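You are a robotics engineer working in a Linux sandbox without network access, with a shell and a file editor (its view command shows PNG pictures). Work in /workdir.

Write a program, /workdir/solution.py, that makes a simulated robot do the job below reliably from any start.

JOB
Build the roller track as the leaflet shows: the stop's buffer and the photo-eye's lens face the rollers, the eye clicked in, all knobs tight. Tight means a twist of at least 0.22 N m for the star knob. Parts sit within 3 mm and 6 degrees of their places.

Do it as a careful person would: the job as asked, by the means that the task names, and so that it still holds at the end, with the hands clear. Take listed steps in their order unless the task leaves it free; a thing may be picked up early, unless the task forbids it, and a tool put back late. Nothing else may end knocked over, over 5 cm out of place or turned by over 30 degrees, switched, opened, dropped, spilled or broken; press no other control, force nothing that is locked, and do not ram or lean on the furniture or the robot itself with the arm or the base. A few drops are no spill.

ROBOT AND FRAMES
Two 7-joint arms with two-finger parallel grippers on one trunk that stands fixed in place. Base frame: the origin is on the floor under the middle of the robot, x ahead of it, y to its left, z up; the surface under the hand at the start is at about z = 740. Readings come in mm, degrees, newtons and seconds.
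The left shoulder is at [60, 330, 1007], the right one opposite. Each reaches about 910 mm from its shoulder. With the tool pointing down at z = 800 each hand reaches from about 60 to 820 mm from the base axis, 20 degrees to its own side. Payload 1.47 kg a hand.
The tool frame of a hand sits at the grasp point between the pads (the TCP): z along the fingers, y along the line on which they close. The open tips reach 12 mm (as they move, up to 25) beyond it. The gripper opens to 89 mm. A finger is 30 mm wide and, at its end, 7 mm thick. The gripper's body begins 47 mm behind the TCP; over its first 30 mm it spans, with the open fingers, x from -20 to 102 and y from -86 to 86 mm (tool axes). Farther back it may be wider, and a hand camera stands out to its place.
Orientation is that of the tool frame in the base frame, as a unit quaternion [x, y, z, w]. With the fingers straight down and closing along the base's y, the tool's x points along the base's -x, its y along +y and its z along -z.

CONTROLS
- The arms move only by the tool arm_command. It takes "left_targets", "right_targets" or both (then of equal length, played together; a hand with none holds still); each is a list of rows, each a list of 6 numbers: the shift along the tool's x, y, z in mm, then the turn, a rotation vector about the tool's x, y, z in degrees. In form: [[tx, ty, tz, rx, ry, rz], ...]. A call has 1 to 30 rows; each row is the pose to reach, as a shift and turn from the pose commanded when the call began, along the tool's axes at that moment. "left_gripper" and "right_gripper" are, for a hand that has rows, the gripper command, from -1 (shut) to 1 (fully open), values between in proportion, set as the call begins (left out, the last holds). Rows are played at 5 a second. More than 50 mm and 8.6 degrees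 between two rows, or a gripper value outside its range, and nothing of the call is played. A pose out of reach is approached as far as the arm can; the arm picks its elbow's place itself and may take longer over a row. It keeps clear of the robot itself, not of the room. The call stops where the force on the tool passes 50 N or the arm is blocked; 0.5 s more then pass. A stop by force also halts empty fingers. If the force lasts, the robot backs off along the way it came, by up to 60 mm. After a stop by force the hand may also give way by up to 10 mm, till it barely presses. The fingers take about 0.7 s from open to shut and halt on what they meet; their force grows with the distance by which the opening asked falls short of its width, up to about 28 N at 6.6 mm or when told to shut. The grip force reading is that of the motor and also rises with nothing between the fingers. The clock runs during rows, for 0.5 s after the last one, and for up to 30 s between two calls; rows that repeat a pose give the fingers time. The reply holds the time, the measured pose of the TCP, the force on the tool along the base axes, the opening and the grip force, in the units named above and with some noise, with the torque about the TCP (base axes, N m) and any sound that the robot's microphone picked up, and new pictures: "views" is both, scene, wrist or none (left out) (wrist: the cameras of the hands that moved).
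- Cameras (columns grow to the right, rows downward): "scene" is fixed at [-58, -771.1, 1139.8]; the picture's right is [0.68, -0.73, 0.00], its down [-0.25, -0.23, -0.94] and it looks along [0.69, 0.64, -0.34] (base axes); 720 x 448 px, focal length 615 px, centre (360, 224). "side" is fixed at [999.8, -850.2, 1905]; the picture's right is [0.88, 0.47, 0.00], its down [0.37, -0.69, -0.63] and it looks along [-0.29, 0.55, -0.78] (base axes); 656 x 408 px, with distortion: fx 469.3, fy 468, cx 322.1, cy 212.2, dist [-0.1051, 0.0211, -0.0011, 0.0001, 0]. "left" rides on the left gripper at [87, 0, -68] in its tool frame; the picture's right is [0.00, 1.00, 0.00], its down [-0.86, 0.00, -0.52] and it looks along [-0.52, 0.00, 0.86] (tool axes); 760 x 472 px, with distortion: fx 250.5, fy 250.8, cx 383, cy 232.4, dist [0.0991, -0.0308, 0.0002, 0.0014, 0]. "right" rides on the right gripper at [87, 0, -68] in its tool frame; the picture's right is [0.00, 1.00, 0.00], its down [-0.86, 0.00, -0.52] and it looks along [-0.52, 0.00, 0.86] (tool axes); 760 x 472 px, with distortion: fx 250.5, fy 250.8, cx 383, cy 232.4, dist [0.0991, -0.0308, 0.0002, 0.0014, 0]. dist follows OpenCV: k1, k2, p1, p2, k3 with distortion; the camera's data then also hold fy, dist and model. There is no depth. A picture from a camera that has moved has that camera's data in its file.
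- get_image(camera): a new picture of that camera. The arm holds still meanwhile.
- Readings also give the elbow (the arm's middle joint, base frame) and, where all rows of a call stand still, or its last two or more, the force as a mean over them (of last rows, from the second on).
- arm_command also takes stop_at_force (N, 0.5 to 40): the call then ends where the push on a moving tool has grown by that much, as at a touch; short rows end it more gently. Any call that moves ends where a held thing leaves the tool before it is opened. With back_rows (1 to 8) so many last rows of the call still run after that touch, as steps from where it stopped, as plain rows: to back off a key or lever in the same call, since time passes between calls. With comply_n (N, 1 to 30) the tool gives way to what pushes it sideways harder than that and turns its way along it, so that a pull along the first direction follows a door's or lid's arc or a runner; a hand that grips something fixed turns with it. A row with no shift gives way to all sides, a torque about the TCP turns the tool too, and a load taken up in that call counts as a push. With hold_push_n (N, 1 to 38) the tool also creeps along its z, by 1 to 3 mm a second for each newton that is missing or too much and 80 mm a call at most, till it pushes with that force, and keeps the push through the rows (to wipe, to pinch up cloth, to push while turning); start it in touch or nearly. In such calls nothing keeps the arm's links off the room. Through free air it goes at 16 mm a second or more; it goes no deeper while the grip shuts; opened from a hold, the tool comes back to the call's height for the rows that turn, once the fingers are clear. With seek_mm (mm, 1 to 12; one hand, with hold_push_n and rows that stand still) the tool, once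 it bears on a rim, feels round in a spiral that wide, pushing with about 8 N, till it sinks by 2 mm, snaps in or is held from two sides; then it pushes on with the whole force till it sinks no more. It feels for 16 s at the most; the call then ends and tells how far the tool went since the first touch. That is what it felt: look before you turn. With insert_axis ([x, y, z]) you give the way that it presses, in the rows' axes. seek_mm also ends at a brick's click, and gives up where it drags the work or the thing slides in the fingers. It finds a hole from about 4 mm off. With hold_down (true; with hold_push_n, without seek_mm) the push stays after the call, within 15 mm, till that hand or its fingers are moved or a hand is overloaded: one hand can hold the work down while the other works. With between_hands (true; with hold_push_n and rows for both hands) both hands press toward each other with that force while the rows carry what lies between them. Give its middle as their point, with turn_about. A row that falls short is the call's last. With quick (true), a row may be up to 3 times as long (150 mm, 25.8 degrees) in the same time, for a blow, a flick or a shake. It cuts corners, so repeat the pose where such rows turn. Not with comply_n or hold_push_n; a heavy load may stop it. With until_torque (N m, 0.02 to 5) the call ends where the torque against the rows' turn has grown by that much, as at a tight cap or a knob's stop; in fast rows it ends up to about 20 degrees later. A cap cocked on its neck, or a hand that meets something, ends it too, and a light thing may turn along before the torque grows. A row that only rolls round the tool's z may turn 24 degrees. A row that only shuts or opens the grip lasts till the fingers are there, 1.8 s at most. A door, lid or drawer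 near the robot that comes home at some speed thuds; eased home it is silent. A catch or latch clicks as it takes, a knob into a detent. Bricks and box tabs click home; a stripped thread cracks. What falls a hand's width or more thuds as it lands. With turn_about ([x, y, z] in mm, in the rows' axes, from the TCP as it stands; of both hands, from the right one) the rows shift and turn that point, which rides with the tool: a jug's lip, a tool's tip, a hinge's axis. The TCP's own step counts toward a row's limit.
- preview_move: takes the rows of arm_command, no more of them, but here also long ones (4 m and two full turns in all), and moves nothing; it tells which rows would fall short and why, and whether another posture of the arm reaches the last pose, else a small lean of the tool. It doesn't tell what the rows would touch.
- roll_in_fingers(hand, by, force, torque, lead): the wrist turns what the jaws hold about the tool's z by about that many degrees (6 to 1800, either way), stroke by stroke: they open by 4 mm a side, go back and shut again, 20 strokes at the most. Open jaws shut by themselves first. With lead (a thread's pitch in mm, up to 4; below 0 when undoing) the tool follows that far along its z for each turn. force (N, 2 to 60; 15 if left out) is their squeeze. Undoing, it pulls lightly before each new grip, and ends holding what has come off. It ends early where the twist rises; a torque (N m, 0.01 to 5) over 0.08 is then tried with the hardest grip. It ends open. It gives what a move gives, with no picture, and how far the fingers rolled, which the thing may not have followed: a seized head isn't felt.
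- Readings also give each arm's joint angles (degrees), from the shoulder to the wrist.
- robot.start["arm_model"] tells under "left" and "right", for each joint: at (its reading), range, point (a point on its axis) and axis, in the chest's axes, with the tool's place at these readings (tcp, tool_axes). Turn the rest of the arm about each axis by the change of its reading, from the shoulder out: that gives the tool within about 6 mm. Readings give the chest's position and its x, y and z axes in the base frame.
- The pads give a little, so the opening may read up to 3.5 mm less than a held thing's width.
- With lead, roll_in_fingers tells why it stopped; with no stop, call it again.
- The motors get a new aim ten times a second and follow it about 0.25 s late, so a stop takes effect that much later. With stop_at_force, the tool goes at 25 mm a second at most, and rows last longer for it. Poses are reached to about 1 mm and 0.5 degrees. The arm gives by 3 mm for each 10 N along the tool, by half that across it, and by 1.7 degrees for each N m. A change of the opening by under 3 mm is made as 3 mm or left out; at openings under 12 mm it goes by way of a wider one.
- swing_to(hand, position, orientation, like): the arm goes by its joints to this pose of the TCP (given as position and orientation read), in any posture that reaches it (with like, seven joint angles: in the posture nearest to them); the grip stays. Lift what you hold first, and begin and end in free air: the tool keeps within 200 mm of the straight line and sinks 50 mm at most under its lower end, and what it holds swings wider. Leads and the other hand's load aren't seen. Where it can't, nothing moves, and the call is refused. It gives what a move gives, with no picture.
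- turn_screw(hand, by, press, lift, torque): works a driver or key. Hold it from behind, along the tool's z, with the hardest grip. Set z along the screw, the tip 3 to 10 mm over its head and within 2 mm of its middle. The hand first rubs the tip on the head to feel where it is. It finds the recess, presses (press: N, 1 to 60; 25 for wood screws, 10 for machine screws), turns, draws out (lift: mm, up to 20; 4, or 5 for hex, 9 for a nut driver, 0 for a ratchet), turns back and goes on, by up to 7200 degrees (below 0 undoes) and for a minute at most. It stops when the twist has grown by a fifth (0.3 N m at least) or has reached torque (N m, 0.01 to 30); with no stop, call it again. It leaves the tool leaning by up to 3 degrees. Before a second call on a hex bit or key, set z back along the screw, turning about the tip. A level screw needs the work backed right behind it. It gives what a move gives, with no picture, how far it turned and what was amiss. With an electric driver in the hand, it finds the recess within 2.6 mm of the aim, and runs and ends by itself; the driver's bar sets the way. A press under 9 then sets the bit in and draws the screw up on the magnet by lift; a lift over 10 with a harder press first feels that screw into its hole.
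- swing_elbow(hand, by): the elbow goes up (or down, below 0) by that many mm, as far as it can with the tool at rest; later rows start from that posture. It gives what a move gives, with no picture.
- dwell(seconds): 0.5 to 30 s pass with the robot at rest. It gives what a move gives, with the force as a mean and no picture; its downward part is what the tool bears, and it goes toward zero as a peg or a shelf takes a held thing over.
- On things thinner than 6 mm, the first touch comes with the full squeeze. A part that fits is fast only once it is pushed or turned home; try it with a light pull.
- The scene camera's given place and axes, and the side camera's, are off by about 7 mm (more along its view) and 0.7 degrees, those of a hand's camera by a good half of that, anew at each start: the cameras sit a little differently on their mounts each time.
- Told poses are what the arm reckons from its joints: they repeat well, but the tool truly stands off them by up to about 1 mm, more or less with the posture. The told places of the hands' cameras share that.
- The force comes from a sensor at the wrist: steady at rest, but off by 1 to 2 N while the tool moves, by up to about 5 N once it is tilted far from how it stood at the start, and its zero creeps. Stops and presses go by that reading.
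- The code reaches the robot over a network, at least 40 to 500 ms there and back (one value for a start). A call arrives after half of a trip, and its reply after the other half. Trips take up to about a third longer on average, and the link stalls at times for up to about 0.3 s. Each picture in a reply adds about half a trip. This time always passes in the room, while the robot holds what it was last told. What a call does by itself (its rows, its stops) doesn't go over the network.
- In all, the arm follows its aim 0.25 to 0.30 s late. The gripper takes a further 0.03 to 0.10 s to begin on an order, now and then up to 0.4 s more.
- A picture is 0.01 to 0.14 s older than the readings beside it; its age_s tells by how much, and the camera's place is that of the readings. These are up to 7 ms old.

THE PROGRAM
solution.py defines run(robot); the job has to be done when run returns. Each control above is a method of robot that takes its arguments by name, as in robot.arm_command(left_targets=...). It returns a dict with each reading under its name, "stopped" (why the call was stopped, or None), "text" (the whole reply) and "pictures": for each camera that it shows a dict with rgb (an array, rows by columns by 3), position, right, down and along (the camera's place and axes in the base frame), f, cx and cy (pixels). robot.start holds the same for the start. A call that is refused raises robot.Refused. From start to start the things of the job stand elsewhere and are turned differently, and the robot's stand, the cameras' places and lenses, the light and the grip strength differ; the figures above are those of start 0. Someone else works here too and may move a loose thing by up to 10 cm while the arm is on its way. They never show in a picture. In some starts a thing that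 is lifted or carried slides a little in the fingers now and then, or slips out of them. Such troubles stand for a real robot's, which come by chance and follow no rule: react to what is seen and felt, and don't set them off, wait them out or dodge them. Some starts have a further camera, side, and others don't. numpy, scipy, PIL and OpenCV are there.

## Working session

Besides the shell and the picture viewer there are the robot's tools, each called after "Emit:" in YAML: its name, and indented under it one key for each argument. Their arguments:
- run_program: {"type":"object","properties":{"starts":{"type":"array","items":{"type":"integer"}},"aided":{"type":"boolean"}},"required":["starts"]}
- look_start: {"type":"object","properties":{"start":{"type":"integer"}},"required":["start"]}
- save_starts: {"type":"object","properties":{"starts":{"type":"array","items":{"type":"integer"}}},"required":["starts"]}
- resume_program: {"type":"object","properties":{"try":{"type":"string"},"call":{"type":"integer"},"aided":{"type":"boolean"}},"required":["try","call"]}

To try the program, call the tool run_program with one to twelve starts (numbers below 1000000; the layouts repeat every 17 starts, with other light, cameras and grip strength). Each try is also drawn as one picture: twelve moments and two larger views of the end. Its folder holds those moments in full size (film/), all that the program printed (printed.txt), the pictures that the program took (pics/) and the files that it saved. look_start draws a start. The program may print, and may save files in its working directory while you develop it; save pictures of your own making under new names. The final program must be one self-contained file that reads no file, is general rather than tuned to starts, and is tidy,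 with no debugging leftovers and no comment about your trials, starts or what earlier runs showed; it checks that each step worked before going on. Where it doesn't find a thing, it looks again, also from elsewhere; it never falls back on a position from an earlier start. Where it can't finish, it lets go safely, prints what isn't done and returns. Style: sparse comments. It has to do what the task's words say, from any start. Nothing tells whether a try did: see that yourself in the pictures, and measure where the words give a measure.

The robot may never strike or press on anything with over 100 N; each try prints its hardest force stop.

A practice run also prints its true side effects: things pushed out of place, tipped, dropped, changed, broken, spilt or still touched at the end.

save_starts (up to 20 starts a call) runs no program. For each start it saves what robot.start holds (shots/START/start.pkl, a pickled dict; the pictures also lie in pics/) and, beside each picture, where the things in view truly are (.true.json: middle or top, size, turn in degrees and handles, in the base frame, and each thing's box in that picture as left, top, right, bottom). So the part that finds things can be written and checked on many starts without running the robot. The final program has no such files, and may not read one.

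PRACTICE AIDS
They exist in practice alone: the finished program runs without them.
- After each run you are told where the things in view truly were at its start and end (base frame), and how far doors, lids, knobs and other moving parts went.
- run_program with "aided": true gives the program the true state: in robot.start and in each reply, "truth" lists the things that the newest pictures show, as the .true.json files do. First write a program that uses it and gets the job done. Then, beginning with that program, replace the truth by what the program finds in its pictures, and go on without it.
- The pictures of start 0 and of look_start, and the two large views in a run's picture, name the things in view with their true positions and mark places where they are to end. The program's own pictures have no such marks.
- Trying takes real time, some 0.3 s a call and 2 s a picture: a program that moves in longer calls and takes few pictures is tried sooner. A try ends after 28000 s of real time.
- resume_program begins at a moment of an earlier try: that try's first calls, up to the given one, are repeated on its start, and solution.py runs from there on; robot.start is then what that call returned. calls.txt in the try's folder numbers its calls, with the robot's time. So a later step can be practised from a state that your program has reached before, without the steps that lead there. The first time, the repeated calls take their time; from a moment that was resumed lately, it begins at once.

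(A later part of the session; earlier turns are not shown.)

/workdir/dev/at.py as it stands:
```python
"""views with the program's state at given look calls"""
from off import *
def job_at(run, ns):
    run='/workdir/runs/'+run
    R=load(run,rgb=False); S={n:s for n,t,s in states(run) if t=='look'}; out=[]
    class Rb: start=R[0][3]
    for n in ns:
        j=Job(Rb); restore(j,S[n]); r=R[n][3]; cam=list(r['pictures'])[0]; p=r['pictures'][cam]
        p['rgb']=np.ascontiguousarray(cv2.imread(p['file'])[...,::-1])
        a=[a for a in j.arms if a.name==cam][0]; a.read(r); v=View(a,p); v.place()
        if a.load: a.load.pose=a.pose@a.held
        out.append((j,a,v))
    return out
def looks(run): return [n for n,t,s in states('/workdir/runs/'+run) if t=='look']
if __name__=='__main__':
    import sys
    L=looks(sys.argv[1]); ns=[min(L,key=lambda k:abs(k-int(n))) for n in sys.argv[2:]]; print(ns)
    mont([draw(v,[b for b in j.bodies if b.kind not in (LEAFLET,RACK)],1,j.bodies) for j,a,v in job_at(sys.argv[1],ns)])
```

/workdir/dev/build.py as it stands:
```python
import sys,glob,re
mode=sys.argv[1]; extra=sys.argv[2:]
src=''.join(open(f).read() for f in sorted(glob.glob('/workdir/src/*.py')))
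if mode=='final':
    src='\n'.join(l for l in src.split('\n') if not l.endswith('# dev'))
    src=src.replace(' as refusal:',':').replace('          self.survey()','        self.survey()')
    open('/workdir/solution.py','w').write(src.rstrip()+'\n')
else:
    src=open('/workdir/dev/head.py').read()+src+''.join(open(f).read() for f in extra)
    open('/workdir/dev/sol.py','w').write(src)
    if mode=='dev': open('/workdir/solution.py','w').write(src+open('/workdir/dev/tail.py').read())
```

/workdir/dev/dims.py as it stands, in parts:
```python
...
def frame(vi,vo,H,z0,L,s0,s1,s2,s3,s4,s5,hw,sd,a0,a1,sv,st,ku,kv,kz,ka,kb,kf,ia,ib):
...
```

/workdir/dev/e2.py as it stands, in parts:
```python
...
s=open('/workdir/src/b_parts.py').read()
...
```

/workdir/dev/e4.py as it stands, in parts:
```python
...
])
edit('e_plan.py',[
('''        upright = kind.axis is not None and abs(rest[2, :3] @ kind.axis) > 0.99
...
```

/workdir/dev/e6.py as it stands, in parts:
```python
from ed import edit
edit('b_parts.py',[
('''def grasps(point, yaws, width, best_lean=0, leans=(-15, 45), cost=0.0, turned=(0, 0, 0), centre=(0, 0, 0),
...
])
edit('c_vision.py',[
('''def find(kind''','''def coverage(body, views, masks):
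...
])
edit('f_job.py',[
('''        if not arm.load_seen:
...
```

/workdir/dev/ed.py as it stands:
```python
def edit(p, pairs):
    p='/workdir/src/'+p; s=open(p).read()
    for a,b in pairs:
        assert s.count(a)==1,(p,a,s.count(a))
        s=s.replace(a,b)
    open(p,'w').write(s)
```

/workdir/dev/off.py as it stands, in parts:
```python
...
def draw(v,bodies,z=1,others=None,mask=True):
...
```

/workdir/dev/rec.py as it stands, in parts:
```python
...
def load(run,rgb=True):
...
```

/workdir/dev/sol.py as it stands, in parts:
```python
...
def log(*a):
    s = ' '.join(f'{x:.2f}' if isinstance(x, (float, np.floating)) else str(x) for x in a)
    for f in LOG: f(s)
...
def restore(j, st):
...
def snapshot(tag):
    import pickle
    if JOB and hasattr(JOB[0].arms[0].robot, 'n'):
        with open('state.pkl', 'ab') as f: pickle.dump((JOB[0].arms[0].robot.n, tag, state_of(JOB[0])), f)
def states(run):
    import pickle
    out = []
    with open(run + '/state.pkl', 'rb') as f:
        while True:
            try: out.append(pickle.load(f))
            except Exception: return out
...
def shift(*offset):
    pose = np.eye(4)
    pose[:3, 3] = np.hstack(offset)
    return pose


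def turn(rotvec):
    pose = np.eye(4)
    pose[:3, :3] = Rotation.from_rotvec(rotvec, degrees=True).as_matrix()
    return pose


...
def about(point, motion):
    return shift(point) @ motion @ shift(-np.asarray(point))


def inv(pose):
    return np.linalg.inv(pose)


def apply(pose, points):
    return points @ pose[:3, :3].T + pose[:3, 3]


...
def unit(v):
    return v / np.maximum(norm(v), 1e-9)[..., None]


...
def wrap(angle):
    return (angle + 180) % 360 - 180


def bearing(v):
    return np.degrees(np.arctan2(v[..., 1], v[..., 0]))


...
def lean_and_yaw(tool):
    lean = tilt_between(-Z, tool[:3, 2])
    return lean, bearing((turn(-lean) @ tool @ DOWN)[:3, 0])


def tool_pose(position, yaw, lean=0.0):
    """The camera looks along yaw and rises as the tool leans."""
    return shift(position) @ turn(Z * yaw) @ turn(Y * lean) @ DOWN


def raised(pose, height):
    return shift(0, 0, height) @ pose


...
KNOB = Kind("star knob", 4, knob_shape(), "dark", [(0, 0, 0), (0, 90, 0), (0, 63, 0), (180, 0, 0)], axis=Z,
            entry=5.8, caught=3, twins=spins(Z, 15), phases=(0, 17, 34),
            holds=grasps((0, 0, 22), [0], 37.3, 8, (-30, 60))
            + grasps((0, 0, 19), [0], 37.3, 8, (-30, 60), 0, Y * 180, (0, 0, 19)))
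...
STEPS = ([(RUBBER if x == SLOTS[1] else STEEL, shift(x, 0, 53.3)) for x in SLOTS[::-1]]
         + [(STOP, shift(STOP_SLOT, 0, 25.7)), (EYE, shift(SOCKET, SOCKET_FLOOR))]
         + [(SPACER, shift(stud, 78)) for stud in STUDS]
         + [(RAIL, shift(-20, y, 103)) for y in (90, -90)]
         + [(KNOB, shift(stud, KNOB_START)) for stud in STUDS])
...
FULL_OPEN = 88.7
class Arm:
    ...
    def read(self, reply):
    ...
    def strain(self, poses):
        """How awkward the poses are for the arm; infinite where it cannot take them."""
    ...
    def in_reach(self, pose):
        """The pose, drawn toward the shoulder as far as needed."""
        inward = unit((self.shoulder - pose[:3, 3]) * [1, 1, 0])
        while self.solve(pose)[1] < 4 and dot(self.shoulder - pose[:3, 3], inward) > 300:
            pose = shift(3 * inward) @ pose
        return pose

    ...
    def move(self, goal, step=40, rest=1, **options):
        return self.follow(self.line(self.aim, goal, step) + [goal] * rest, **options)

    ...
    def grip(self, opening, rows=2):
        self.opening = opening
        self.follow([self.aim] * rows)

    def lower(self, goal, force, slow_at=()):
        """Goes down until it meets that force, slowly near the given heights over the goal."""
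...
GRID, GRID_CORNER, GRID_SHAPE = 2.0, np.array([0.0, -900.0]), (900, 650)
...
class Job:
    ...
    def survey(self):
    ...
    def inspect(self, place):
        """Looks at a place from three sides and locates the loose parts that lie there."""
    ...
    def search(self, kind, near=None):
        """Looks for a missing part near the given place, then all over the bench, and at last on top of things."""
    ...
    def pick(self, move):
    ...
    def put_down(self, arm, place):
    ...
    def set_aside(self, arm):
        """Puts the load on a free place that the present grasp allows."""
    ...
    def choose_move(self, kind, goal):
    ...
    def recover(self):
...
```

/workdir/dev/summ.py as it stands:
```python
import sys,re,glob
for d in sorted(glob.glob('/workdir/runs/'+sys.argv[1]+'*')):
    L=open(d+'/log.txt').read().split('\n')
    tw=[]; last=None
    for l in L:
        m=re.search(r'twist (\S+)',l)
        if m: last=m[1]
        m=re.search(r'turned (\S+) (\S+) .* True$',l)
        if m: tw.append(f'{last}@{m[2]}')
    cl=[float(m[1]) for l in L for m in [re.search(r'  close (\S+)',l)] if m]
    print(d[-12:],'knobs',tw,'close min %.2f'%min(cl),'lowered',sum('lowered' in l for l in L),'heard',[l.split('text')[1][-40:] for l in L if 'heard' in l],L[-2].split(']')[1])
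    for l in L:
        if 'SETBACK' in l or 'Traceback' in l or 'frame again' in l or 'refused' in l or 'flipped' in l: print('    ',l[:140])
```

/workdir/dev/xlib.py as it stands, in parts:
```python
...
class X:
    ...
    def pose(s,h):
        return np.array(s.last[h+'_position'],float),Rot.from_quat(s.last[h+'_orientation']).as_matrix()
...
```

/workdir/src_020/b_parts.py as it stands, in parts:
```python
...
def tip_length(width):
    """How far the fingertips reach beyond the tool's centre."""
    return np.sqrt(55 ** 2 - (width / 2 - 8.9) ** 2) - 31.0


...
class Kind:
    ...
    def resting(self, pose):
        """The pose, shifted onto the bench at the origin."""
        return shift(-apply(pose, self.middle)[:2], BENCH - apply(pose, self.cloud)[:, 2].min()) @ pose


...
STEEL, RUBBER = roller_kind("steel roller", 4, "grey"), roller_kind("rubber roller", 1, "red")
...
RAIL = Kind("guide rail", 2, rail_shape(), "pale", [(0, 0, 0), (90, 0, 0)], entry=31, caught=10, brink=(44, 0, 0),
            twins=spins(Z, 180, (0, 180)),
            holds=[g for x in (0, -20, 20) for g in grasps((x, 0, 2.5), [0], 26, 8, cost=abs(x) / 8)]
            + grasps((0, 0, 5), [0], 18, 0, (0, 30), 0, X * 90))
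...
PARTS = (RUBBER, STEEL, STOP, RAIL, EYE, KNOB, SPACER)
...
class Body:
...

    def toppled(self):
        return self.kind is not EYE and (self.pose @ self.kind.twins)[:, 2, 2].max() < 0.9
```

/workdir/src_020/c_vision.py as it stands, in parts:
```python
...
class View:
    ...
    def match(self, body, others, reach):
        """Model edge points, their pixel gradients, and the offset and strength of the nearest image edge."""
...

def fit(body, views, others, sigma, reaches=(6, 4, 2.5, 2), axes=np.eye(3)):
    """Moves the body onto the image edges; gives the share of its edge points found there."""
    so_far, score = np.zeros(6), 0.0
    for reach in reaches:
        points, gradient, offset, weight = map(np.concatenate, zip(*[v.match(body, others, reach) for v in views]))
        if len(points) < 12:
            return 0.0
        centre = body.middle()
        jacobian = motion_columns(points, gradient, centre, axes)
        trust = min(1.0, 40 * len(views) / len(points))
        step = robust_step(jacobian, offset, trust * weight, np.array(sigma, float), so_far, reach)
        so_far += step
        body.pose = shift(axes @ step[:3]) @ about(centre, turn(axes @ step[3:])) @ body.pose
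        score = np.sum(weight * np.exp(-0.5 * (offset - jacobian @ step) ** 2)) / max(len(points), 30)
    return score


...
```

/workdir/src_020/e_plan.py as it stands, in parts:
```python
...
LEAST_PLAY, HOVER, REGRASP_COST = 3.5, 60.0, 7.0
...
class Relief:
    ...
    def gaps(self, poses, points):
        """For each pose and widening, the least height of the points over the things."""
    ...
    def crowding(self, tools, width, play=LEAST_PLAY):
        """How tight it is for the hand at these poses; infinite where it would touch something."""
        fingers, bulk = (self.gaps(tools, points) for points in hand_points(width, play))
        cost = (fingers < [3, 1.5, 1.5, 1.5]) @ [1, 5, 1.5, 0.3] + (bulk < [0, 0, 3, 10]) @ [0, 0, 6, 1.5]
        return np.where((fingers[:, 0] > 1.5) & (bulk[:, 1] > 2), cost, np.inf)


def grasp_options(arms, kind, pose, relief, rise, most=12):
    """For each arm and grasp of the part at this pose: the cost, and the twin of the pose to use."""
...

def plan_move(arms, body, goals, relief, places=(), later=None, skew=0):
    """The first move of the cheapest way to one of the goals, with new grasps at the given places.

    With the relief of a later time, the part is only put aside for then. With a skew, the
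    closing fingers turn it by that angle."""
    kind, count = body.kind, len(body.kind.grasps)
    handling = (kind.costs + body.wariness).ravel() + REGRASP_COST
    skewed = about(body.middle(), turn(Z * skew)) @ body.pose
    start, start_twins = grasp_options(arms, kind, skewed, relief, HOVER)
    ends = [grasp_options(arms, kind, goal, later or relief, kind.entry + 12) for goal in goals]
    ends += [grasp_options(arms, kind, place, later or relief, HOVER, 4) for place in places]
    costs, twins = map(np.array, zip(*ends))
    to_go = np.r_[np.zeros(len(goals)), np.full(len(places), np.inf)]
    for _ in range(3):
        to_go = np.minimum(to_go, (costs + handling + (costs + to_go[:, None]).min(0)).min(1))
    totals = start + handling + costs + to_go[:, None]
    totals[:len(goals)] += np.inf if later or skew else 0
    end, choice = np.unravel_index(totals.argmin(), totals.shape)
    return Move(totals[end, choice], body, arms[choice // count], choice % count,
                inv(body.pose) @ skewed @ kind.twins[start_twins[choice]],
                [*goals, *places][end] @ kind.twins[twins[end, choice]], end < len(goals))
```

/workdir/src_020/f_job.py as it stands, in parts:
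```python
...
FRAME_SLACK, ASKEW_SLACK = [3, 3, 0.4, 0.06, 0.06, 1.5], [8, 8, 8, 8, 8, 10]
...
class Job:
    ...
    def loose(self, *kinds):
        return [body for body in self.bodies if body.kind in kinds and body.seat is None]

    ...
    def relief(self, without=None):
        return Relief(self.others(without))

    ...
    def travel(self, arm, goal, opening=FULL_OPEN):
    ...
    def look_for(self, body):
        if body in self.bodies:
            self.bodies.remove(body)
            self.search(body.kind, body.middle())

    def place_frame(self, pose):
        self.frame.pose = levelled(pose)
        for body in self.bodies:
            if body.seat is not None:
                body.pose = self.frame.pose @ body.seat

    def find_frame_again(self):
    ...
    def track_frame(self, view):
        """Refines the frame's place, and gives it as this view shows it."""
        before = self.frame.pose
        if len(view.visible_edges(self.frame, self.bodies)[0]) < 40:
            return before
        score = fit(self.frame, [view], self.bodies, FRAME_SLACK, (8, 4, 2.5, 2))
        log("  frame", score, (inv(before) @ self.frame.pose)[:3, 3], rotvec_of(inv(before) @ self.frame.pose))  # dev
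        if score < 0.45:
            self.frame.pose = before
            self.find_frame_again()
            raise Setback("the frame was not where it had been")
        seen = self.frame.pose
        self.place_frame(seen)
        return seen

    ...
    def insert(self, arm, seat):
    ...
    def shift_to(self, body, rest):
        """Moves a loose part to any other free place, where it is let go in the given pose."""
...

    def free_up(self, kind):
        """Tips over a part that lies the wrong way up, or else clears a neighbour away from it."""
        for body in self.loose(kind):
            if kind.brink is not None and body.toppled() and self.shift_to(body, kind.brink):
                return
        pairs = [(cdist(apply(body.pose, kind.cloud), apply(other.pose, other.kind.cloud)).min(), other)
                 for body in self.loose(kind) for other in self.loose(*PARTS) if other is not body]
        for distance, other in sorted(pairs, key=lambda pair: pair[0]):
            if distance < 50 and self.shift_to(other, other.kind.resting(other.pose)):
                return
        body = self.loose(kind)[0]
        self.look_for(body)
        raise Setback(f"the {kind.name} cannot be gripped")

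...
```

```bash
cd /workdir/dev && cat resume.txt; cat > /tmp/e1.py <<'E'
import sys; sys.path.insert(0,'/workdir/dev')
from ed import edit
edit('c_vision.py',[
('''def fit(body, views, others, sigma, reaches=(6, 4, 2.5, 2), axes=np.eye(3)):
    """Moves the body onto the image edges; gives the share of its edge points found there."""
    so_far, score = np.zeros(6), 0.0
    for reach in reaches:
        points, gradient, offset, weight = map(np.concatenate, zip(*[v.match(body, others, reach) for v in views]))
''','''def fit(body, views, others, sigma, reaches=(6, 4, 2.5, 2), axes=np.eye(3), riders=()):
    """Moves the body and its riders onto the image edges; gives the share of their edge points found there."""
    so_far, score = np.zeros(6), 0.0
    for reach in reaches:
        matches = [view.match(part, others, reach) for view, part in product(views, (body, *riders))]
        points, gradient, offset, weight = map(np.concatenate, zip(*matches))
'''),
('''        body.pose = shift(axes @ step[:3]) @ about(centre, turn(axes @ step[3:])) @ body.pose
        score =''','''        for part in (body, *riders):
            part.pose = shift(axes @ step[:3]) @ about(centre, turn(axes @ step[3:])) @ part.pose
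        score ='''),
])
edit('f_job.py',[
('''        score = fit(self.frame, [view], self.bodies, FRAME_SLACK, (8, 4, 2.5, 2))
''','''        rails = [body for body in self.bodies if body.kind is RAIL and body.step in range(self.step)]
        score = fit(self.frame, [view], self.bodies, FRAME_SLACK, (8, 4, 2.5, 2), riders=rails)
'''),
('''            self.frame.pose = before
            self.find_frame_again()''','''            self.place_frame(before)
            self.find_frame_again()'''),
('''    def free_up(self, kind):
        """Tips over a part that lies the wrong way up, or else clears a neighbour away from it."""
''','''    def rake(self, body):
        """Draws a hemmed-in part into the open with one fingertip."""
        rakes = [] if body.racked() else rake_options(self.arms, body, self.relief(body))
        if not rakes:
            return False
        _, arm, opening, tool, way = min(rakes, key=lambda rake: rake[0])
        log("rake", body.kind.name, body.middle(), _, arm.name, opening, tool[:3, 3], lean_and_yaw(tool), way)  # dev
        self.travel(arm, raised(tool, HOVER), opening)
        arm.lower(raised(tool, -18), 4)
        log("  touched", (arm.pose - tool)[:3, 3], arm.force)  # dev
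        arm.move(raised(arm.aim, -2))
        log("  pressed", (arm.pose - tool)[:3, 3], arm.force)  # dev
        arm.move(shift(way) @ arm.aim, 4, stop_at_force=14)
        log("  raked", (arm.pose - tool)[:3, 3], arm.force)  # dev
        arm.move(arm.in_reach(raised(arm.aim, 50)), 15, 0)
        return True

    def free_up(self, kind):
        """Tips over a part that lies the wrong way up, clears a neighbour away from it, or parts the two."""
'''),
('''        for distance, other in sorted(pairs, key=lambda pair: pair[0]):
            if distance < 50 and self.shift_to(other, other.kind.resting(other.pose)):
                return
        body = self.loose(kind)[0]
        self.look_for(body)
''','''        neighbours = [other for distance, other in sorted(pairs, key=lambda pair: pair[0]) if distance < 50]
        if any(self.shift_to(other, other.kind.resting(other.pose)) for other in neighbours):
            return
        self.look_for(next(filter(self.rake, self.loose(kind) + neighbours), self.loose(kind)[0]))
'''),
])
edit('b_parts.py',[
('''    def toppled(self):''','''    def racked(self):
        return self.kind in (STEEL, RUBBER) and abs(self.pose[2, 3] - self.kind.rests[1][2, 3]) < 4

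    def toppled(self):''')])
edit('e_plan.py',[
('''def plan_move(arms''','''def rake_options(arms, body, relief):
    """Cost, arm, opening, tool pose and way of the strokes that draw a part to where it can be gripped."""
    kind, middle, options = body.kind, body.middle(), []
    points = apply(body.pose, kind.cloud) - middle
    headings = bearing(body.pose[:3, :3] @ kind.length) + np.arange(90, 450, 180 if kind.length.any() else 30)
    insets = (9, 15) if kind.axis is None else (1.5, 9, 15)
    for heading, length in product(headings, (20, 40, 70)):
        way = turn(Z * heading)[:3, 0]
        path = np.array([shift(middle + way * along) for along in range(10, length + 1, 10)])
        if (relief.gaps(path, 0.9 * points)[:, 0].min() < -1
                or np.isinf(grasp_options(arms, kind, shift(length * way) @ body.pose, relief, HOVER)[0].min())):
            continue
        opening = min(round(np.ptp(points @ way)) + 8, FULL_OPEN)
        for arm, inset, side, lean in product(arms, insets, (-90, 90), (0, 15, 30, 45)):
            tips = middle + way * ((points @ way).min() + inset + opening / 2) + Z * (points[:, 2].max() + 4 + lean / 4)
            tool = tool_pose(tips, heading + side, lean) @ shift(0, 0, -tip_length(opening))
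            tools = np.array([tool, shift(length * way) @ tool])
            cost = np.max(arm.strain(raised(tools, HOVER)) + relief.crowding(tools, opening, 0))
            options.append((cost + length / 5 + inset / 4 + lean / 30, arm, opening, tool, length * way))
    return [option for option in options if np.isfinite(option[0])]


def plan_move(arms''')])
E
python3 /tmp/e1.py && python3 build.py dev && cat > t24.py <<'E'
from at import *
import sys,time
run=sys.argv[1]; S=states('/workdir/runs/'+run); print([(n,s['step']) for n,t,s in S if t=='step'])
for n in sys.argv[2:]:
    n=min(looks(run),key=lambda k:abs(k-int(n)))
    j,a,v=job_at(run,[n])[0]
    for b in j.loose(*PARTS):
        g=grasp_options(j.arms,b.kind,b.pose,j.relief(b),HOVER)[0].min()
        if np.isinf(g):
            t=time.time(); o=rake_options(j.arms,b,j.relief(b)); o.sort(key=lambda r:r[0])
            print(n,b.kind.name,b.middle(),'racked',b.racked(),len(o),round(time.time()-t,1))
            for r in o[:3]: print('    ',round(r[0],1),r[1].name,r[2],r[3][:3,3],lean_and_yaw(r[3]),r[4])
E
python3 t24.py 022_start184 89 97; grep -l "cannot be gripped" ../runs/*/log.txt
```

```text
[(33, 0), (50, 1), (83, 2)]
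../runs/012_start73/log.txt
../runs/012_start75/log.txt
../runs/012_start88/log.txt
../runs/013_start106/log.txt
../runs/013_start111/log.txt
../runs/016_start136/log.txt
../runs/016_start138/log.txt
../runs/016_start144/log.txt
../runs/017_start136/log.txt
../runs/019_start168/log.txt
../runs/022_start184/log.txtcat: resume.txt: No such file or directory
```

```bash
cd /workdir/dev && cat > t24.py <<'E'
from at import *
import sys,time,re
for run in sys.argv[1:]:
    S=states('/workdir/runs/'+run); R=load('/workdir/runs/'+run,rgb=False)
    class Rb: start=R[0][3]
    bad=[int(l[1:].split()[0]) for l in open(f'/workdir/runs/{run}/log.txt') if 'cannot be gripped' in l]
    steps=[(n,s) for n,t,s in S if t=='step']
    ns=sorted({max(n for n,s in steps if n<=k) for k in bad}|{min([n for n,s in steps if n>k],default=steps[-1][0]) for k in bad})
    print(run,'bad',bad,'steps',ns)
    for n in ns:
        j=Job(Rb); restore(j,[s for k,s in steps if k==n][0])
        for b in j.loose(*PARTS):
            g=grasp_options(j.arms,b.kind,b.pose,j.relief(b),HOVER)[0].min()
            if np.isinf(g):
                t=time.time(); o=rake_options(j.arms,b,j.relief(b)); o.sort(key=lambda r:r[0])
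                print(' ',n,j.step,b.kind.name,b.middle(),'up',b.pose[2,2].round(2),'racked',b.racked(),len(o),round(time.time()-t,1))
                for r in o[:2]: print('      ',round(r[0],1),r[1].name,r[2],r[3][:3,3],lean_and_yaw(r[3]),r[4])
E
python3 t24.py 022_start184 019_start168 017_start136 016_start136 016_start138 016_start144 2>&1 | cut -c1-200
```

```text
022_start184 bad [89, 97, 105, 113, 121, 129, 138, 149, 160, 171] steps [83]
  83 2 steel roller [616.34 456.88 780.02] up 1.0 racked False 63 0.2
       4.6 left 46 [611.28 454.86 825.53] (array([ 0., -0.,  0.]), np.float64(111.76985014305754)) [-18.57  -7.42   0.  ]
       4.8 left 46 [611.28 454.86 825.53] (array([ 0., -0.,  0.]), np.float64(-68.23014985694248)) [-18.57  -7.42   0.  ]
  83 2 steel roller [647.27 469.49 771.37] up 1.0 racked True 0 0.0
019_start168 bad [102] steps [83, 135]
017_start136 bad [744, 753, 761, 769, 777, 786, 794] steps [733]
  733 16 star knob [ 800.33 -206.53  755.57] up 0.45 racked False 0 0.0
016_start136 bad [788, 797, 806, 815, 824] steps [743]
  743 16 star knob [472.63 -48.73 758.71] up -0.0 racked False 0 0.0
016_start138 bad [225, 258, 268, 642, 985] steps [170, 270, 573, 987]
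016_start144 bad [214, 223, 232, 242, 250, 781, 798, 856, 895, 938, 981, 1039] steps [164, 252, 755]
  755 16 end stop [401.05   6.34 755.05] up -0.1 racked False 0 0.1
  755 16 star knob [671.47 129.69 758.71] up 0.0 racked False 0 0.0
```

```bash
cd /workdir/dev && ./lv 019_start168 83 135 | head -40; cat > t25.py <<'E'
from at import *
import sys
ims=[]
for run,n in (('017_start136',733),('016_start136',743),('016_start144',755)):
    S=states('/workdir/runs/'+run); R=load('/workdir/runs/'+run,rgb=False)
    class Rb: start=R[0][3]
    j=Job(Rb); restore(j,[s for k,t,s in S if k==n and t=='step'][0])
    b=j.loose(KNOB)[0]; rel=j.relief(b); c=((b.middle()[:2]-GRID_CORNER)/GRID).astype(int)
    im=cv2.applyColorMap(np.clip(rel.heights*2.5+40*(rel.heights>0),0,255).astype(np.uint8),cv2.COLORMAP_JET)
    im=cv2.resize(im[c[1]-60:c[1]+60,c[0]-60:c[0]+60],None,fx=4,fy=4,interpolation=0)
    for p in apply(b.pose,b.kind.cloud):
        q=(((p[:2]-GRID_CORNER)/GRID-c+60.5)*4).astype(int); im[q[1],q[0]]=255
    ims.append(im)
    print(run,[ (x.kind.name,x.middle()) for x in j.loose(*PARTS)])
L=looks('017_start136'); ns=[min(L,key=lambda k:abs(k-n)) for n in (749,751)]
pics=[cv2.resize(draw(v,j.bodies,1),(720,447)) for j,a,v in job_at('017_start136',ns)]
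cv2.imwrite('/workdir/v/a.png',np.vstack([np.hstack(ims),np.hstack(pics)]))
E
python3 t25.py
```

```text
83 verify steel roller 0.91 [0.87 0.22 0.71] [ 0.23 0. -0.09]
83 move rubber roller [-80. 0. 53.3] left cost 14.49 from [859.86 420.02 762.83] to [580.23 196.05 793.3 ] lean 30.00
85 seen rubber roller 0.92 [ 0.18 0.01 -0. ] [-0. -0. -0.09]
88 close 0.85 [92.02 32.18 -2.66] [ 0.71 -2.59 -0.32]
88 SETBACK the rubber roller is no longer between the fingers
96 inspected rubber roller [952.49 452.4 760.16] [ 0.44 0.2 -0.01]
96 move rubber roller [-80. 0. 53.3] left cost inf from [952.49 452.4 760.16] to [580.23 196.05 793.3 ] lean 15.00
102 search rubber roller [952.54 452.33 759.54] [ -0. -0. 105.] None 0.83
102 SETBACK the rubber roller cannot be gripped
104 move rubber roller [-80. 0. 53.3] left cost 32.02 from [952.54 452.33 759.54] to [430. 540. 759.05] lean 45.00
106 seen rubber roller 0.86 [-0.7 -0.38 0. ] [ 0. -0. 0.]
109 close 0.89 [ 0.3 -0. 0. ] [-0. 0. 0.1]
110 gripped 37.20 [ 0.16 -0.24 0.5 ] [-0.14 -0.35 0.4 ]
113 load 0.90 [ 0.04 0.08 -0.38] [ 0.14 -0.29 -0.14]
115 put down [ 1.05 -0.38 0.3 ] [-0.6 -0.5 -0.4]
117 move rubber roller [-80. 0. 53.3] left cost 9.69 from [431.01 539.74 759.05] to [580.23 196.05 793.3 ] lean 12.78
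120 seen rubber roller 0.83 [-0.34 1.54 0.01] [-0. 0. 0.11]
123 close 0.78 [ 0.17 -0.54 0. ] [0. 0. 0.1]
124 gripped 37.20 [-0.27 -0.08 -0.22] [-0.26 -0.19 0.23]
128 load 0.76 [0.17 0.02 0.09] [ 0. -0.71 -0.03]
130 load 0.66 [-0.17 -0.04 0.09] [ 0.02 -0.44 -0.11]
132 lowered (0, 0, 0) left 0.45 of 24 [-0.23 -0.14 0.45] [-1.2 0.2 -1.4] [ 0. 0.06 -0.03]
135 verify rubber roller 0.88 [-0.25 -0.23 1.12] [ 0.5 -0. 0.21]
135 move steel roller [-140. 0. 53.3] left cost 9.76 from [710.29 436.18 770.96] to [571.71 255.1 793.3 ] lean 21.48
017_start136 [('spacer', array([424.45,  26.47, 750.  ])), ('star knob', array([ 800.33, -206.53,  755.57]))]
016_start136 [('end stop', array([ 382.24, -137.34,  755.06])), ('star knob', array([472.63, -48.73, 758.71]))]
016_start144 [('end stop', array([401.05,   6.34, 755.05])), ('star knob', array([671.47, 129.69, 758.71]))]
```

View /workdir/v/a.png

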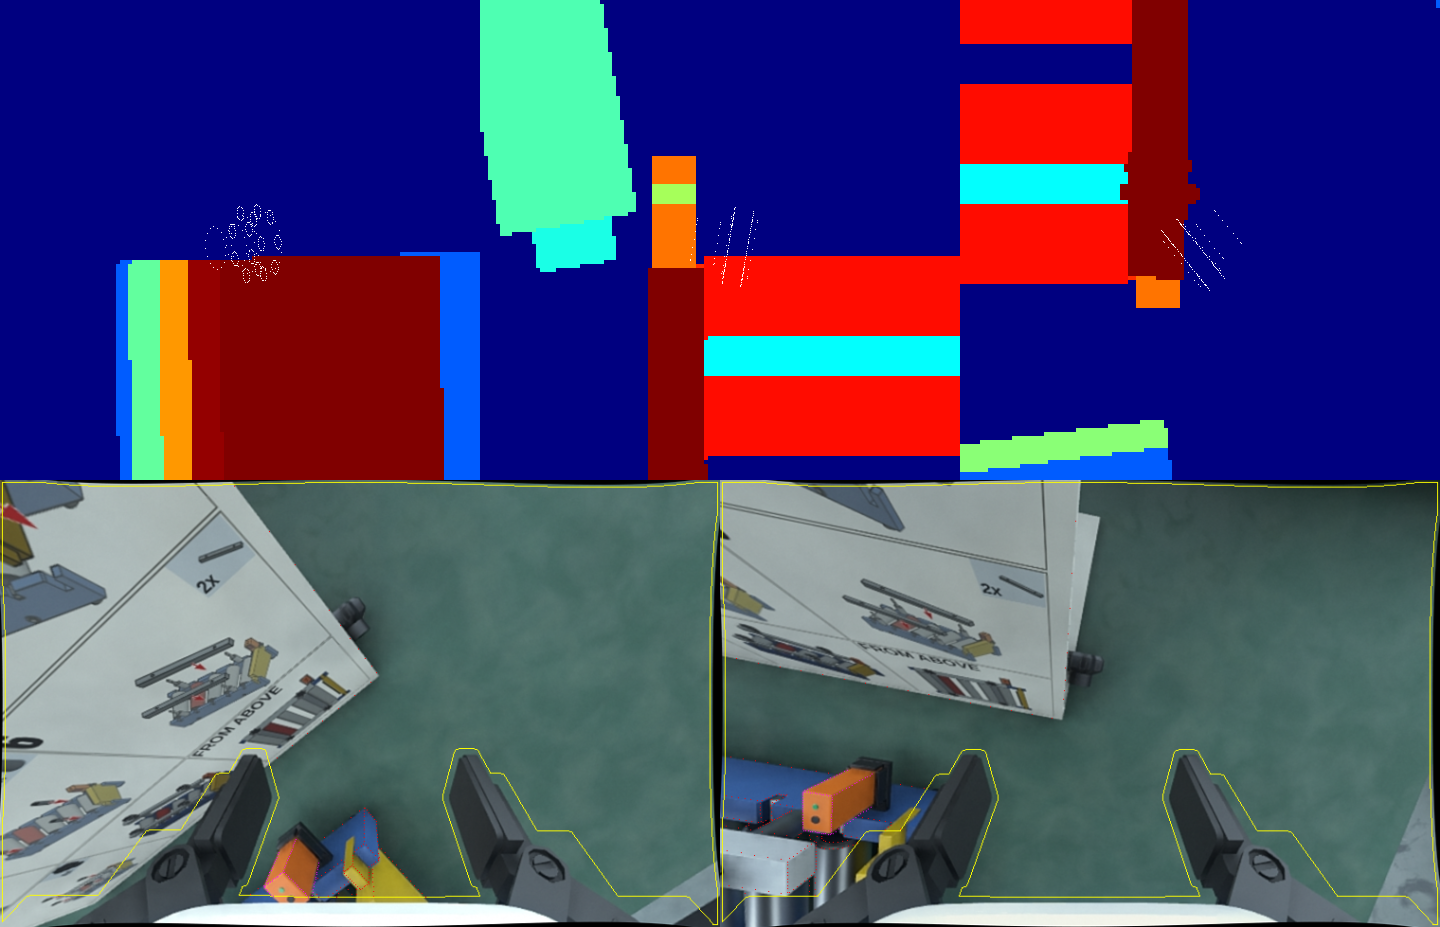

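```bash
cd /workdir/dev && echo "022_start184 83" > resume.txt && python3 build.py dev && sed -n 80,86p ../runs/022_start184/calls.txt | cut -c1-200
```

```text
80 216.7 s arm_command
81 218.1 s arm_command
82 219.7 s arm_command
83 220.8 s arm_command
84 232.5 s arm_command
85 233.5 s arm_command
86 236.5 s arm_command
```

Emit:
resume_program:
  try: "022_start184"
  call: 83

```text
start 184: the program ran to its end; ended at 1472 s after 568 calls; force stops 0; side effects: none; picture: runs/023_start184/film.png
truly, at the start (base frame, mm): track frame middle [664.0, 112.0, 802.0], turned -85.0 degrees; steel roller middle [650.0, 471.0, 770.0], turned 22.0 degrees; rubber roller middle [761.0, 516.0, 770.0], turned 22.0 degrees; steel roller middle [538.0, 425.0, 770.0], turned 22.0 degrees; steel roller middle [705.0, 493.0, 770.0], turned 22.0 degrees; steel roller middle [594.0, 448.0, 770.0], turned 22.0 degrees; end stop middle [469.0, 96.0, 773.0], turned 2.0 degrees; guide rail middle [689.0, -123.0, 749.0], turned 5.0 degrees; spacer middle [473.0, -77.0, 756.0], turned 69.0 degrees; spacer middle [469.0, -380.0, 756.0], turned -30.0 degrees; guide rail middle [660.0, -198.0, 749.0], turned -2.0 degrees; spacer middle [607.0, -245.0, 756.0], turned -174.0 degrees; spacer middle [899.0, -346.0, 756.0], turned 18.0 degrees; photo-eye middle [905.0, -188.0, 750.0], turned 147.0 degrees; star knob middle [457.0, -239.0, 755.0], turned -172.0 degrees; star knob middle [602.0, -378.0, 755.0], turned -15.0 degrees
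truly, at the end (base frame, mm): track frame middle [664.0, 112.0, 802.0], turned -85.0 degrees; steel roller middle [628.0, 249.0, 793.0], turned 95.0 degrees; rubber roller middle [632.0, 189.0, 793.0], turned 95.0 degrees; steel roller middle [651.0, 10.0, 793.0], turned 95.0 degrees; steel roller middle [645.0, 69.0, 793.0], turned 95.0 degrees; steel roller middle [638.0, 129.0, 793.0], turned 95.0 degrees; end stop middle [654.0, -39.0, 799.0], turned -85.0 degrees; guide rail middle [728.0, 138.0, 843.0], turned -85.0 degrees; spacer middle [721.0, 227.0, 818.0], turned 119.0 degrees; spacer middle [558.0, 32.0, 818.0], turned -40.0 degrees; guide rail middle [550.0, 121.0, 843.0], turned 95.0 degrees; spacer middle [541.0, 211.0, 818.0], turned 175.0 degrees; spacer middle [737.0, 48.0, 818.0], turned 22.0 degrees; photo-eye middle [779.0, 4.0, 813.0], turned -85.0 degrees; star knob middle [720.0, 227.0, 867.0], turned -130.0 degrees; star knob middle [541.0, 211.0, 867.0], turned 12.0 degrees
2 the steel roller cannot be gripped
```

```bash
cd /workdir/dev && ./lv 023_start184 0 45 | cut -c1-200; python3 summ.py 023; grep -E "\]   frame " ../runs/023_start184/log.txt | tail -22 | cut -c1-100; grep -c lowered ../runs/023_start184/log.txt
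```

```text
0 move steel roller [-20. 0. 53.3] left cost inf from [616.34 456.88 780.02] to [638.62 129.77 793.3 ] lean 17.96
0 rake steel roller [616.34 456.88 780.02] 4.55 left 46 [611.28 454.86 825.53] (array([ 0., -0., 0.]), np.float64(111.76985014305754)) [-18.57 -7.42 0
2 touched [ 0.12 -0.06 -17.23] [0.6 0.3 0.6]
3 pressed [ 0.32 -0.06 -18.73] [-0.5 -0.1 2.6]
4 raked [-18.78 -7.96 -19.33] [-0.4 0. 0.6]
11 inspected rubber roller [761.02 516.21 770.59] [-0.05 0.9 0.04]
11 inspected steel roller [649.62 470.34 771.3 ] [ 2.35 0.85 -0.07]
11 search steel roller [594.23 448.15 770.03] [ 0. 0. 22.] None 0.75
11 SETBACK the steel roller cannot be gripped
13 move steel roller [-20. 0. 53.3] left cost 11.57 from [594.23 448.15 770.03] to [638.62 129.77 793.3 ] lean 17.96
15 seen steel roller 0.89 [-0.16 0.17 0.03] [0.01 0. 0.08]
18 close 0.88 [-0.02 0.19 0.02] [-0. -0. -0.18]
19 gripped 38.00 [-0.16 0.14 0.06] [-0.18 0.35 0.34]
23 load 0.83 [ 0.19 -0.02 -0.33] [-0.01 0.25 0.04]
25 load 0.81 [-0.02 -0.25 -1.63] [ 0.02 0.07 -0.07]
27 lowered (0, 0, 0) left -0.08 of 24 [ 0.19 -0.29 -0.08] [ 0.6 0. -1.4] [ 0. -0.01 -0.15]
30 verify steel roller 0.87 [-0.22 -0.41 0.56] [ 0.21 -0. 0.05]
30 move rubber roller [-80. 0. 53.3] left cost 10.20 from [761.02 516.21 770.59] to [632.87 189.29 793.3 ] lean 12.78
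32 seen rubber roller 0.86 [ 0.12 -0.09 0.03] [0.01 0. 0.05]
35 close 0.84 [-0.27 -0.1 0.01] [0.01 0.01 0.02]
36 gripped 37.60 [ 0.23 0.3 -0.2 ] [0.23 0.2 0.02]
39 load 0.68 [ 0.92 -0.14 -0.21] [ 0.02 -0.98 -0.12]
41 load 0.64 [ 0.07 -0.04 -0.09] [ 0.03 -0.12 -0.18]
43 lowered (0, 0, 0) left 0.09 of 24 [ 0.16 -0.24 0.09] [ 0.7 -0.3 -0.9] [0.01 0.18 0.03]
023_start184 knobs ['0.46@111.62', '0.34@111.94', '0.31@111.60', '0.37@111.62'] close min 0.63 lowered 20 heard [' heard: snap']  end cpu 40.63 rss 166
     [11 255] SETBACK the steel roller cannot be gripped
[234 722]   frame 0.80 [-0.77  0.2  -0.03] [ 0. -0. -0.]
[236 725]   frame 0.83 [ 0.33  0.25 -0.05] [ 0.   -0.    0.02]
[241 735]   frame 0.83 [-0.14 -0.42 -0.01] [-0.   -0.   -0.05]
[252 760]   frame 0.82 [-1.11  0.47  0.05] [-0.    0.    0.06]
[254 763]   frame 0.82 [ 0.51 -0.09  0.07] [-0.   -0.    0.08]
[259 773]   frame 0.80 [-0.19  0.38  0.09] [-0.    0.   -0.03]
[271 801]   frame 0.83 [ 1.16 -0.73 -0.01] [ 0.   -0.   -0.05]
[273 804]   frame 0.81 [ 0.07 -0.17  0.04] [-0.   -0.    0.01]
[278 812]   frame 0.82 [ 0.04  0.02 -0.01] [ 0.   -0.    0.02]
[280 819]   frame 0.82 [ 0.36  0.84 -0.18] [ 0. -0. -0.]
[337 941]   frame 0.80 [-0.99 -1.09 -0.03] [ 0.   -0.   -0.03]
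[339 944]   frame 0.83 [ 0.16 -0.14 -0.02] [ 0.   -0.    0.01]
[344 952]   frame 0.84 [-0.08  0.09 -0.08] [ 0.   -0.   -0.02]
[347 962]   frame 0.79 [ 0.75  0.84 -0.14] [ 0.01 -0.   -0.02]
[442 1198]   frame 0.87 [-0.63 -0.18 -0.07] [-0.   -0.    0.09]
[444 1201]   frame 0.86 [-0.12  0.07 -0.06] [-0.    0.    0.05]
[449 1209]   frame 0.89 [ 0.13 -0.02 -0.03] [-0.   -0.   -0.02]
[452 1220]   frame 0.80 [0.82 0.74 0.06] [-0.    0.   -0.14]
[511 1347]   frame 0.76 [-0.05 -0.71  0.03] [-0.    0.   -0.03]
[513 1350]   frame 0.77 [-0.16  0.17  0.01] [-0.   -0.   -0.02]
[518 1359]   frame 0.86 [-0.02 -0.28  0.05] [-0.  0.  0.]
[520 1366]   frame 0.81 [-0.54 -0.49  0.06] [-0.01  0.    0.04]
20
```

```bash
cd /workdir && cat > dev/t26.py <<'E'
import re,glob
for f in sorted(glob.glob('/workdir/runs/0*/log.txt')):
    run=f.split('/')[-2]
    if run[:3] in('016','017') or int(run[:3])<8: continue
    L=open(f).read().split('\n'); mv=''; st=''; last=''
    for i,l in enumerate(L):
        if '] move ' in l or '] aside' in l or '] shift' in l: mv=l; st=''
        if 'left the tool' in l: st=re.sub(r'.*(row \d+).*measured one',r'\1',l)[:40]
        if 'slipped out' in l and 'SETBACK' in l:
            nxt=next((x for x in L[i:i+400] if '] search' in x and 'nothing' not in x),'')
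            m=re.search(r'from (\[.*?\]) to (\[.*?\])',mv)
            print(run,re.sub(r' +',' ',l.split('SETBACK the ')[1].replace(' slipped out','')+' '+(m[1] if m else '')+' '+st+' -> '+re.sub(r'.*search \D+?(\[.*?\]) (\[.*?\]).*',r'\1\2',nxt)))
E
python3 dev/t26.py
```

```text
012_start73 guide rail [ 533. -201.89 749.24] row 5 [ 530.7 -201.9 925.3] [ 0. -0.2 -> [229 543] search guide rail [array([ 533.94, -175.13, 753.03])]
012_start78 steel roller [548.51 305.92 770.21] row 4 [548. 305.6 895.4] [-0.1 0.2 -0. -> [74 180] search steel roller [array([548.12, 306.03, 770.65])]
012_start78 end stop [379.22 -49.63 772.94] row 4 [379.1 -53.8 920. ] [ 0.1 0.4 -0. -> [174 366] search end stop [array([383.36, -32.09, 773. ])]
012_start78 end stop [383.36 -32.09 773. ] row 5 [382.8 -32. 950.6] [-0.4 0.7 0. -> [190 399] search end stop [array([382.01, -19.17, 773.02])]
012_start78 end stop [382.01 -19.17 773.02] row 5 [ 500.1 -219.4 877.7] [-0.2 0.5 -> [226 461] search end stop []
012_start82 star knob [719.76 227.15 865.75] row 8 [547.7 65.2 920.5] [0.5 0.3 0. ] -> [483 880] search star knob []
012_start83 spacer [594.08 -92.71 755.99] row 7 [602.8 -54.2 925.5] [0. 0.2 0.4] -> [163 368] search spacer [array([586.65, -74.89, 750. ])]
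012_start83 guide rail [ 563.84 -195.84 749.25] row 4 [ 562.9 -195.9 883.2] [ 0.3 0.4 -> [251 554] search guide rail [array([ 565.47, -189.25, 749.01])]
013_start110 end stop [395.52 15.28 773.01] row 5 [394.9 16.1 949.9] [0.4 0.6 0.1] -> [140 321] search end stop [(array([395.26, 16.13, 773. ]), array([ 0., -0., 165.]))]
013_start113 steel roller [615.39 388.95 770.67] row 5 [620.2 389.8 924.8] [ 0.9 -0.7 0. -> [50 140] search steel roller [(array([605.04, 389.25, 779.97]), array([0., 0., 6.]))]
015_start125 steel roller [532.92 353.87 770.26] row 4 [528.4 355.1 900. ] [ 0.3 0.4 -0. -> [68 167] search steel roller [(array([533.97, 353.76, 769.51]), array([ -0., -0., 165.]))]
015_start131 steel roller [658.49 441.77 770.58] row 4 [662.6 443.6 907.1] [ 0.2 0.1 -0. -> [68 161] search steel roller [(array([658.25, 442.9 , 770.55]), array([-0., -0., 5.]))]
015_start131 star knob [ 732.19 -257.83 753.76] row 4 [ 726. -257.2 893.6] [ 0.3 0.3 -> [314 618] search star knob [(array([ 759.29, -255.97, 755.97]), array([ 30., -71., -114.]))]
015_start135 steel roller [390.98 367.62 769.92] row 4 [390. 365.6 895.5] [-0.1 -0.1 -0. -> [52 134] search steel roller [(array([391.53, 368.32, 770.34]), array([ 0., 0., 174.]))]
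015_start135 spacer [342.07 -94.02 756. ] row 10 [428. -11.2 949.8] [ 0. -1.3 -0 -> [293 562] search spacer []
019_start161 spacer [ 441.69 -462.97 756. ] row 12 [ 462. -142.4 919.1] [ 0.6 -0.1 -> [ 485.29 -210.24 750. ][ 65. -75. -75.]
019_start161 guide rail [ 670.45 -270.66 749.03] row 4 [ 669.5 -270.2 907.7] [ 0.1 -0.3 -> [ 670.72 -225.37 749.06][ -0. -0. 173.]
019_start161 guide rail [ 670.72 -225.37 749.06] row 4 [ 677.2 -226.9 885.7] [-0.1 0.1 -> [ 672.4 -229.74 749.06][ 0. -0. 176.]
022_start178 steel roller [513.23 328.53 770.19] row 7 [517.7 322.5 950.1] [-0.1 -0.3 0. -> [509. 329.2 774.99][ 0. 3. 170.]
022_start178 guide rail row 4 [ 594.8 -246. 825.7] [-0.1 -0.1 -> [ 563.4 -247.64 749.04][ 0. 0. 174.]
022_start179 guide rail [ 453.48 -126.41 749.08] row 8 [447.6 -95.3 925.1] [-0.1 -0.9 -0. -> [ 452.38 -124.91 749.05][-0. -0. 7.]
022_start181 guide rail [ 570.31 -247.67 749.06] row 11 [536.6 -92.3 910.6] [-0.9 1.6 -0 -> [ 554.86 -153.72 753. ][89. 15. 15.]
022_start184 steel roller [594.42 448.08 770.68] row 6 [585.4 447.7 949. ] [ 0.5 -0.4 0. -> [647.27 469.49 771.37][-1. -0. 22.]
```

```bash
cd /workdir/dev && cat > mis2.py <<'E'


DROPPED = set()
def mischief(job, arm):
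    kind = arm.load.kind
    rng = np.random.default_rng(int(abs(job.frame.pose[0, 3] * 100 + job.frame.pose[1, 3] * 10)) + job.step)
    if job.step in DROPPED or job.step not in (0, 1, 2, 3) or kind not in (STEEL, RUBBER):
        return
    DROPPED.add(job.step)
    side = unit(arm.pose[:3, 1] * [1, 1, 0]) * rng.uniform(10, 26) * rng.choice([-1, 1])
    goal = arm.in_reach(raised(arm.aim, rng.uniform(60, 110)))
    arm.move(goal)
    arm.move(arm.in_reach(shift(side) @ goal))
    log("MISCHIEF", kind.name, side)
    arm.grip(FULL_OPEN, 4)
    arm.grip(0, 3)


def _attempts(self, work):
    for attempt in range(7):
        try:
            if attempt:
                self.recover()
            return work()
        except Setback as setback:
            log("SETBACK", setback); print(self.step, setback)
    print("GAVE UP", self.step); log("GAVE UP", self.step)


def _build(self):
    self.survey()
    while self.step < 5:
        snapshot("step")
        _attempts(self, self.do_step)
        self.step += 1
    a, b = sorted(self.loose(RAIL), key=lambda r: r.middle()[1])
    y = b.pose[:3, 1] * np.sign(b.pose[1, 1])
    move = plan_move(self.arms, a, [shift(-50 * y) @ b.pose], self.relief(a))
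    log("stage", move.cost)
    if np.isfinite(move.cost):
        self.pick(move); self.put_down(move.arm, move.target)
        arm = move.arm
        tool = tool_pose(a.middle() - 20 * y + Z * 20, bearing(y) + 90 if abs(wrap(bearing(y) + 90 - 180)) < 90 else bearing(y) - 90, 10)
        self.travel(arm, raised(tool, 60), 0)
        arm.lower(tool, 6)
        arm.move(shift(40 * y) @ arm.aim, 4, stop_at_force=10)
        arm.move(raised(arm.aim, 60))
        self.inspect(a.middle())
        log("STAGED", (inv(b.pose) @ a.pose)[:3, 3])
        snapshot("step")
        def work():
            move = self.choose_move(RAIL, self.frame.pose @ STEPS[11][1])
            log("rail move", move.cost)
            if not np.isfinite(move.cost):
                self.free_up(RAIL)
                return work()
            self.pick(move); self.set_aside(move.arm); print("rails parted")
        _attempts(self, work)
    self.step = len(STEPS)
Job.build = _build
E
python3 build.py dev mis2.py
```

```text
(no output)
```

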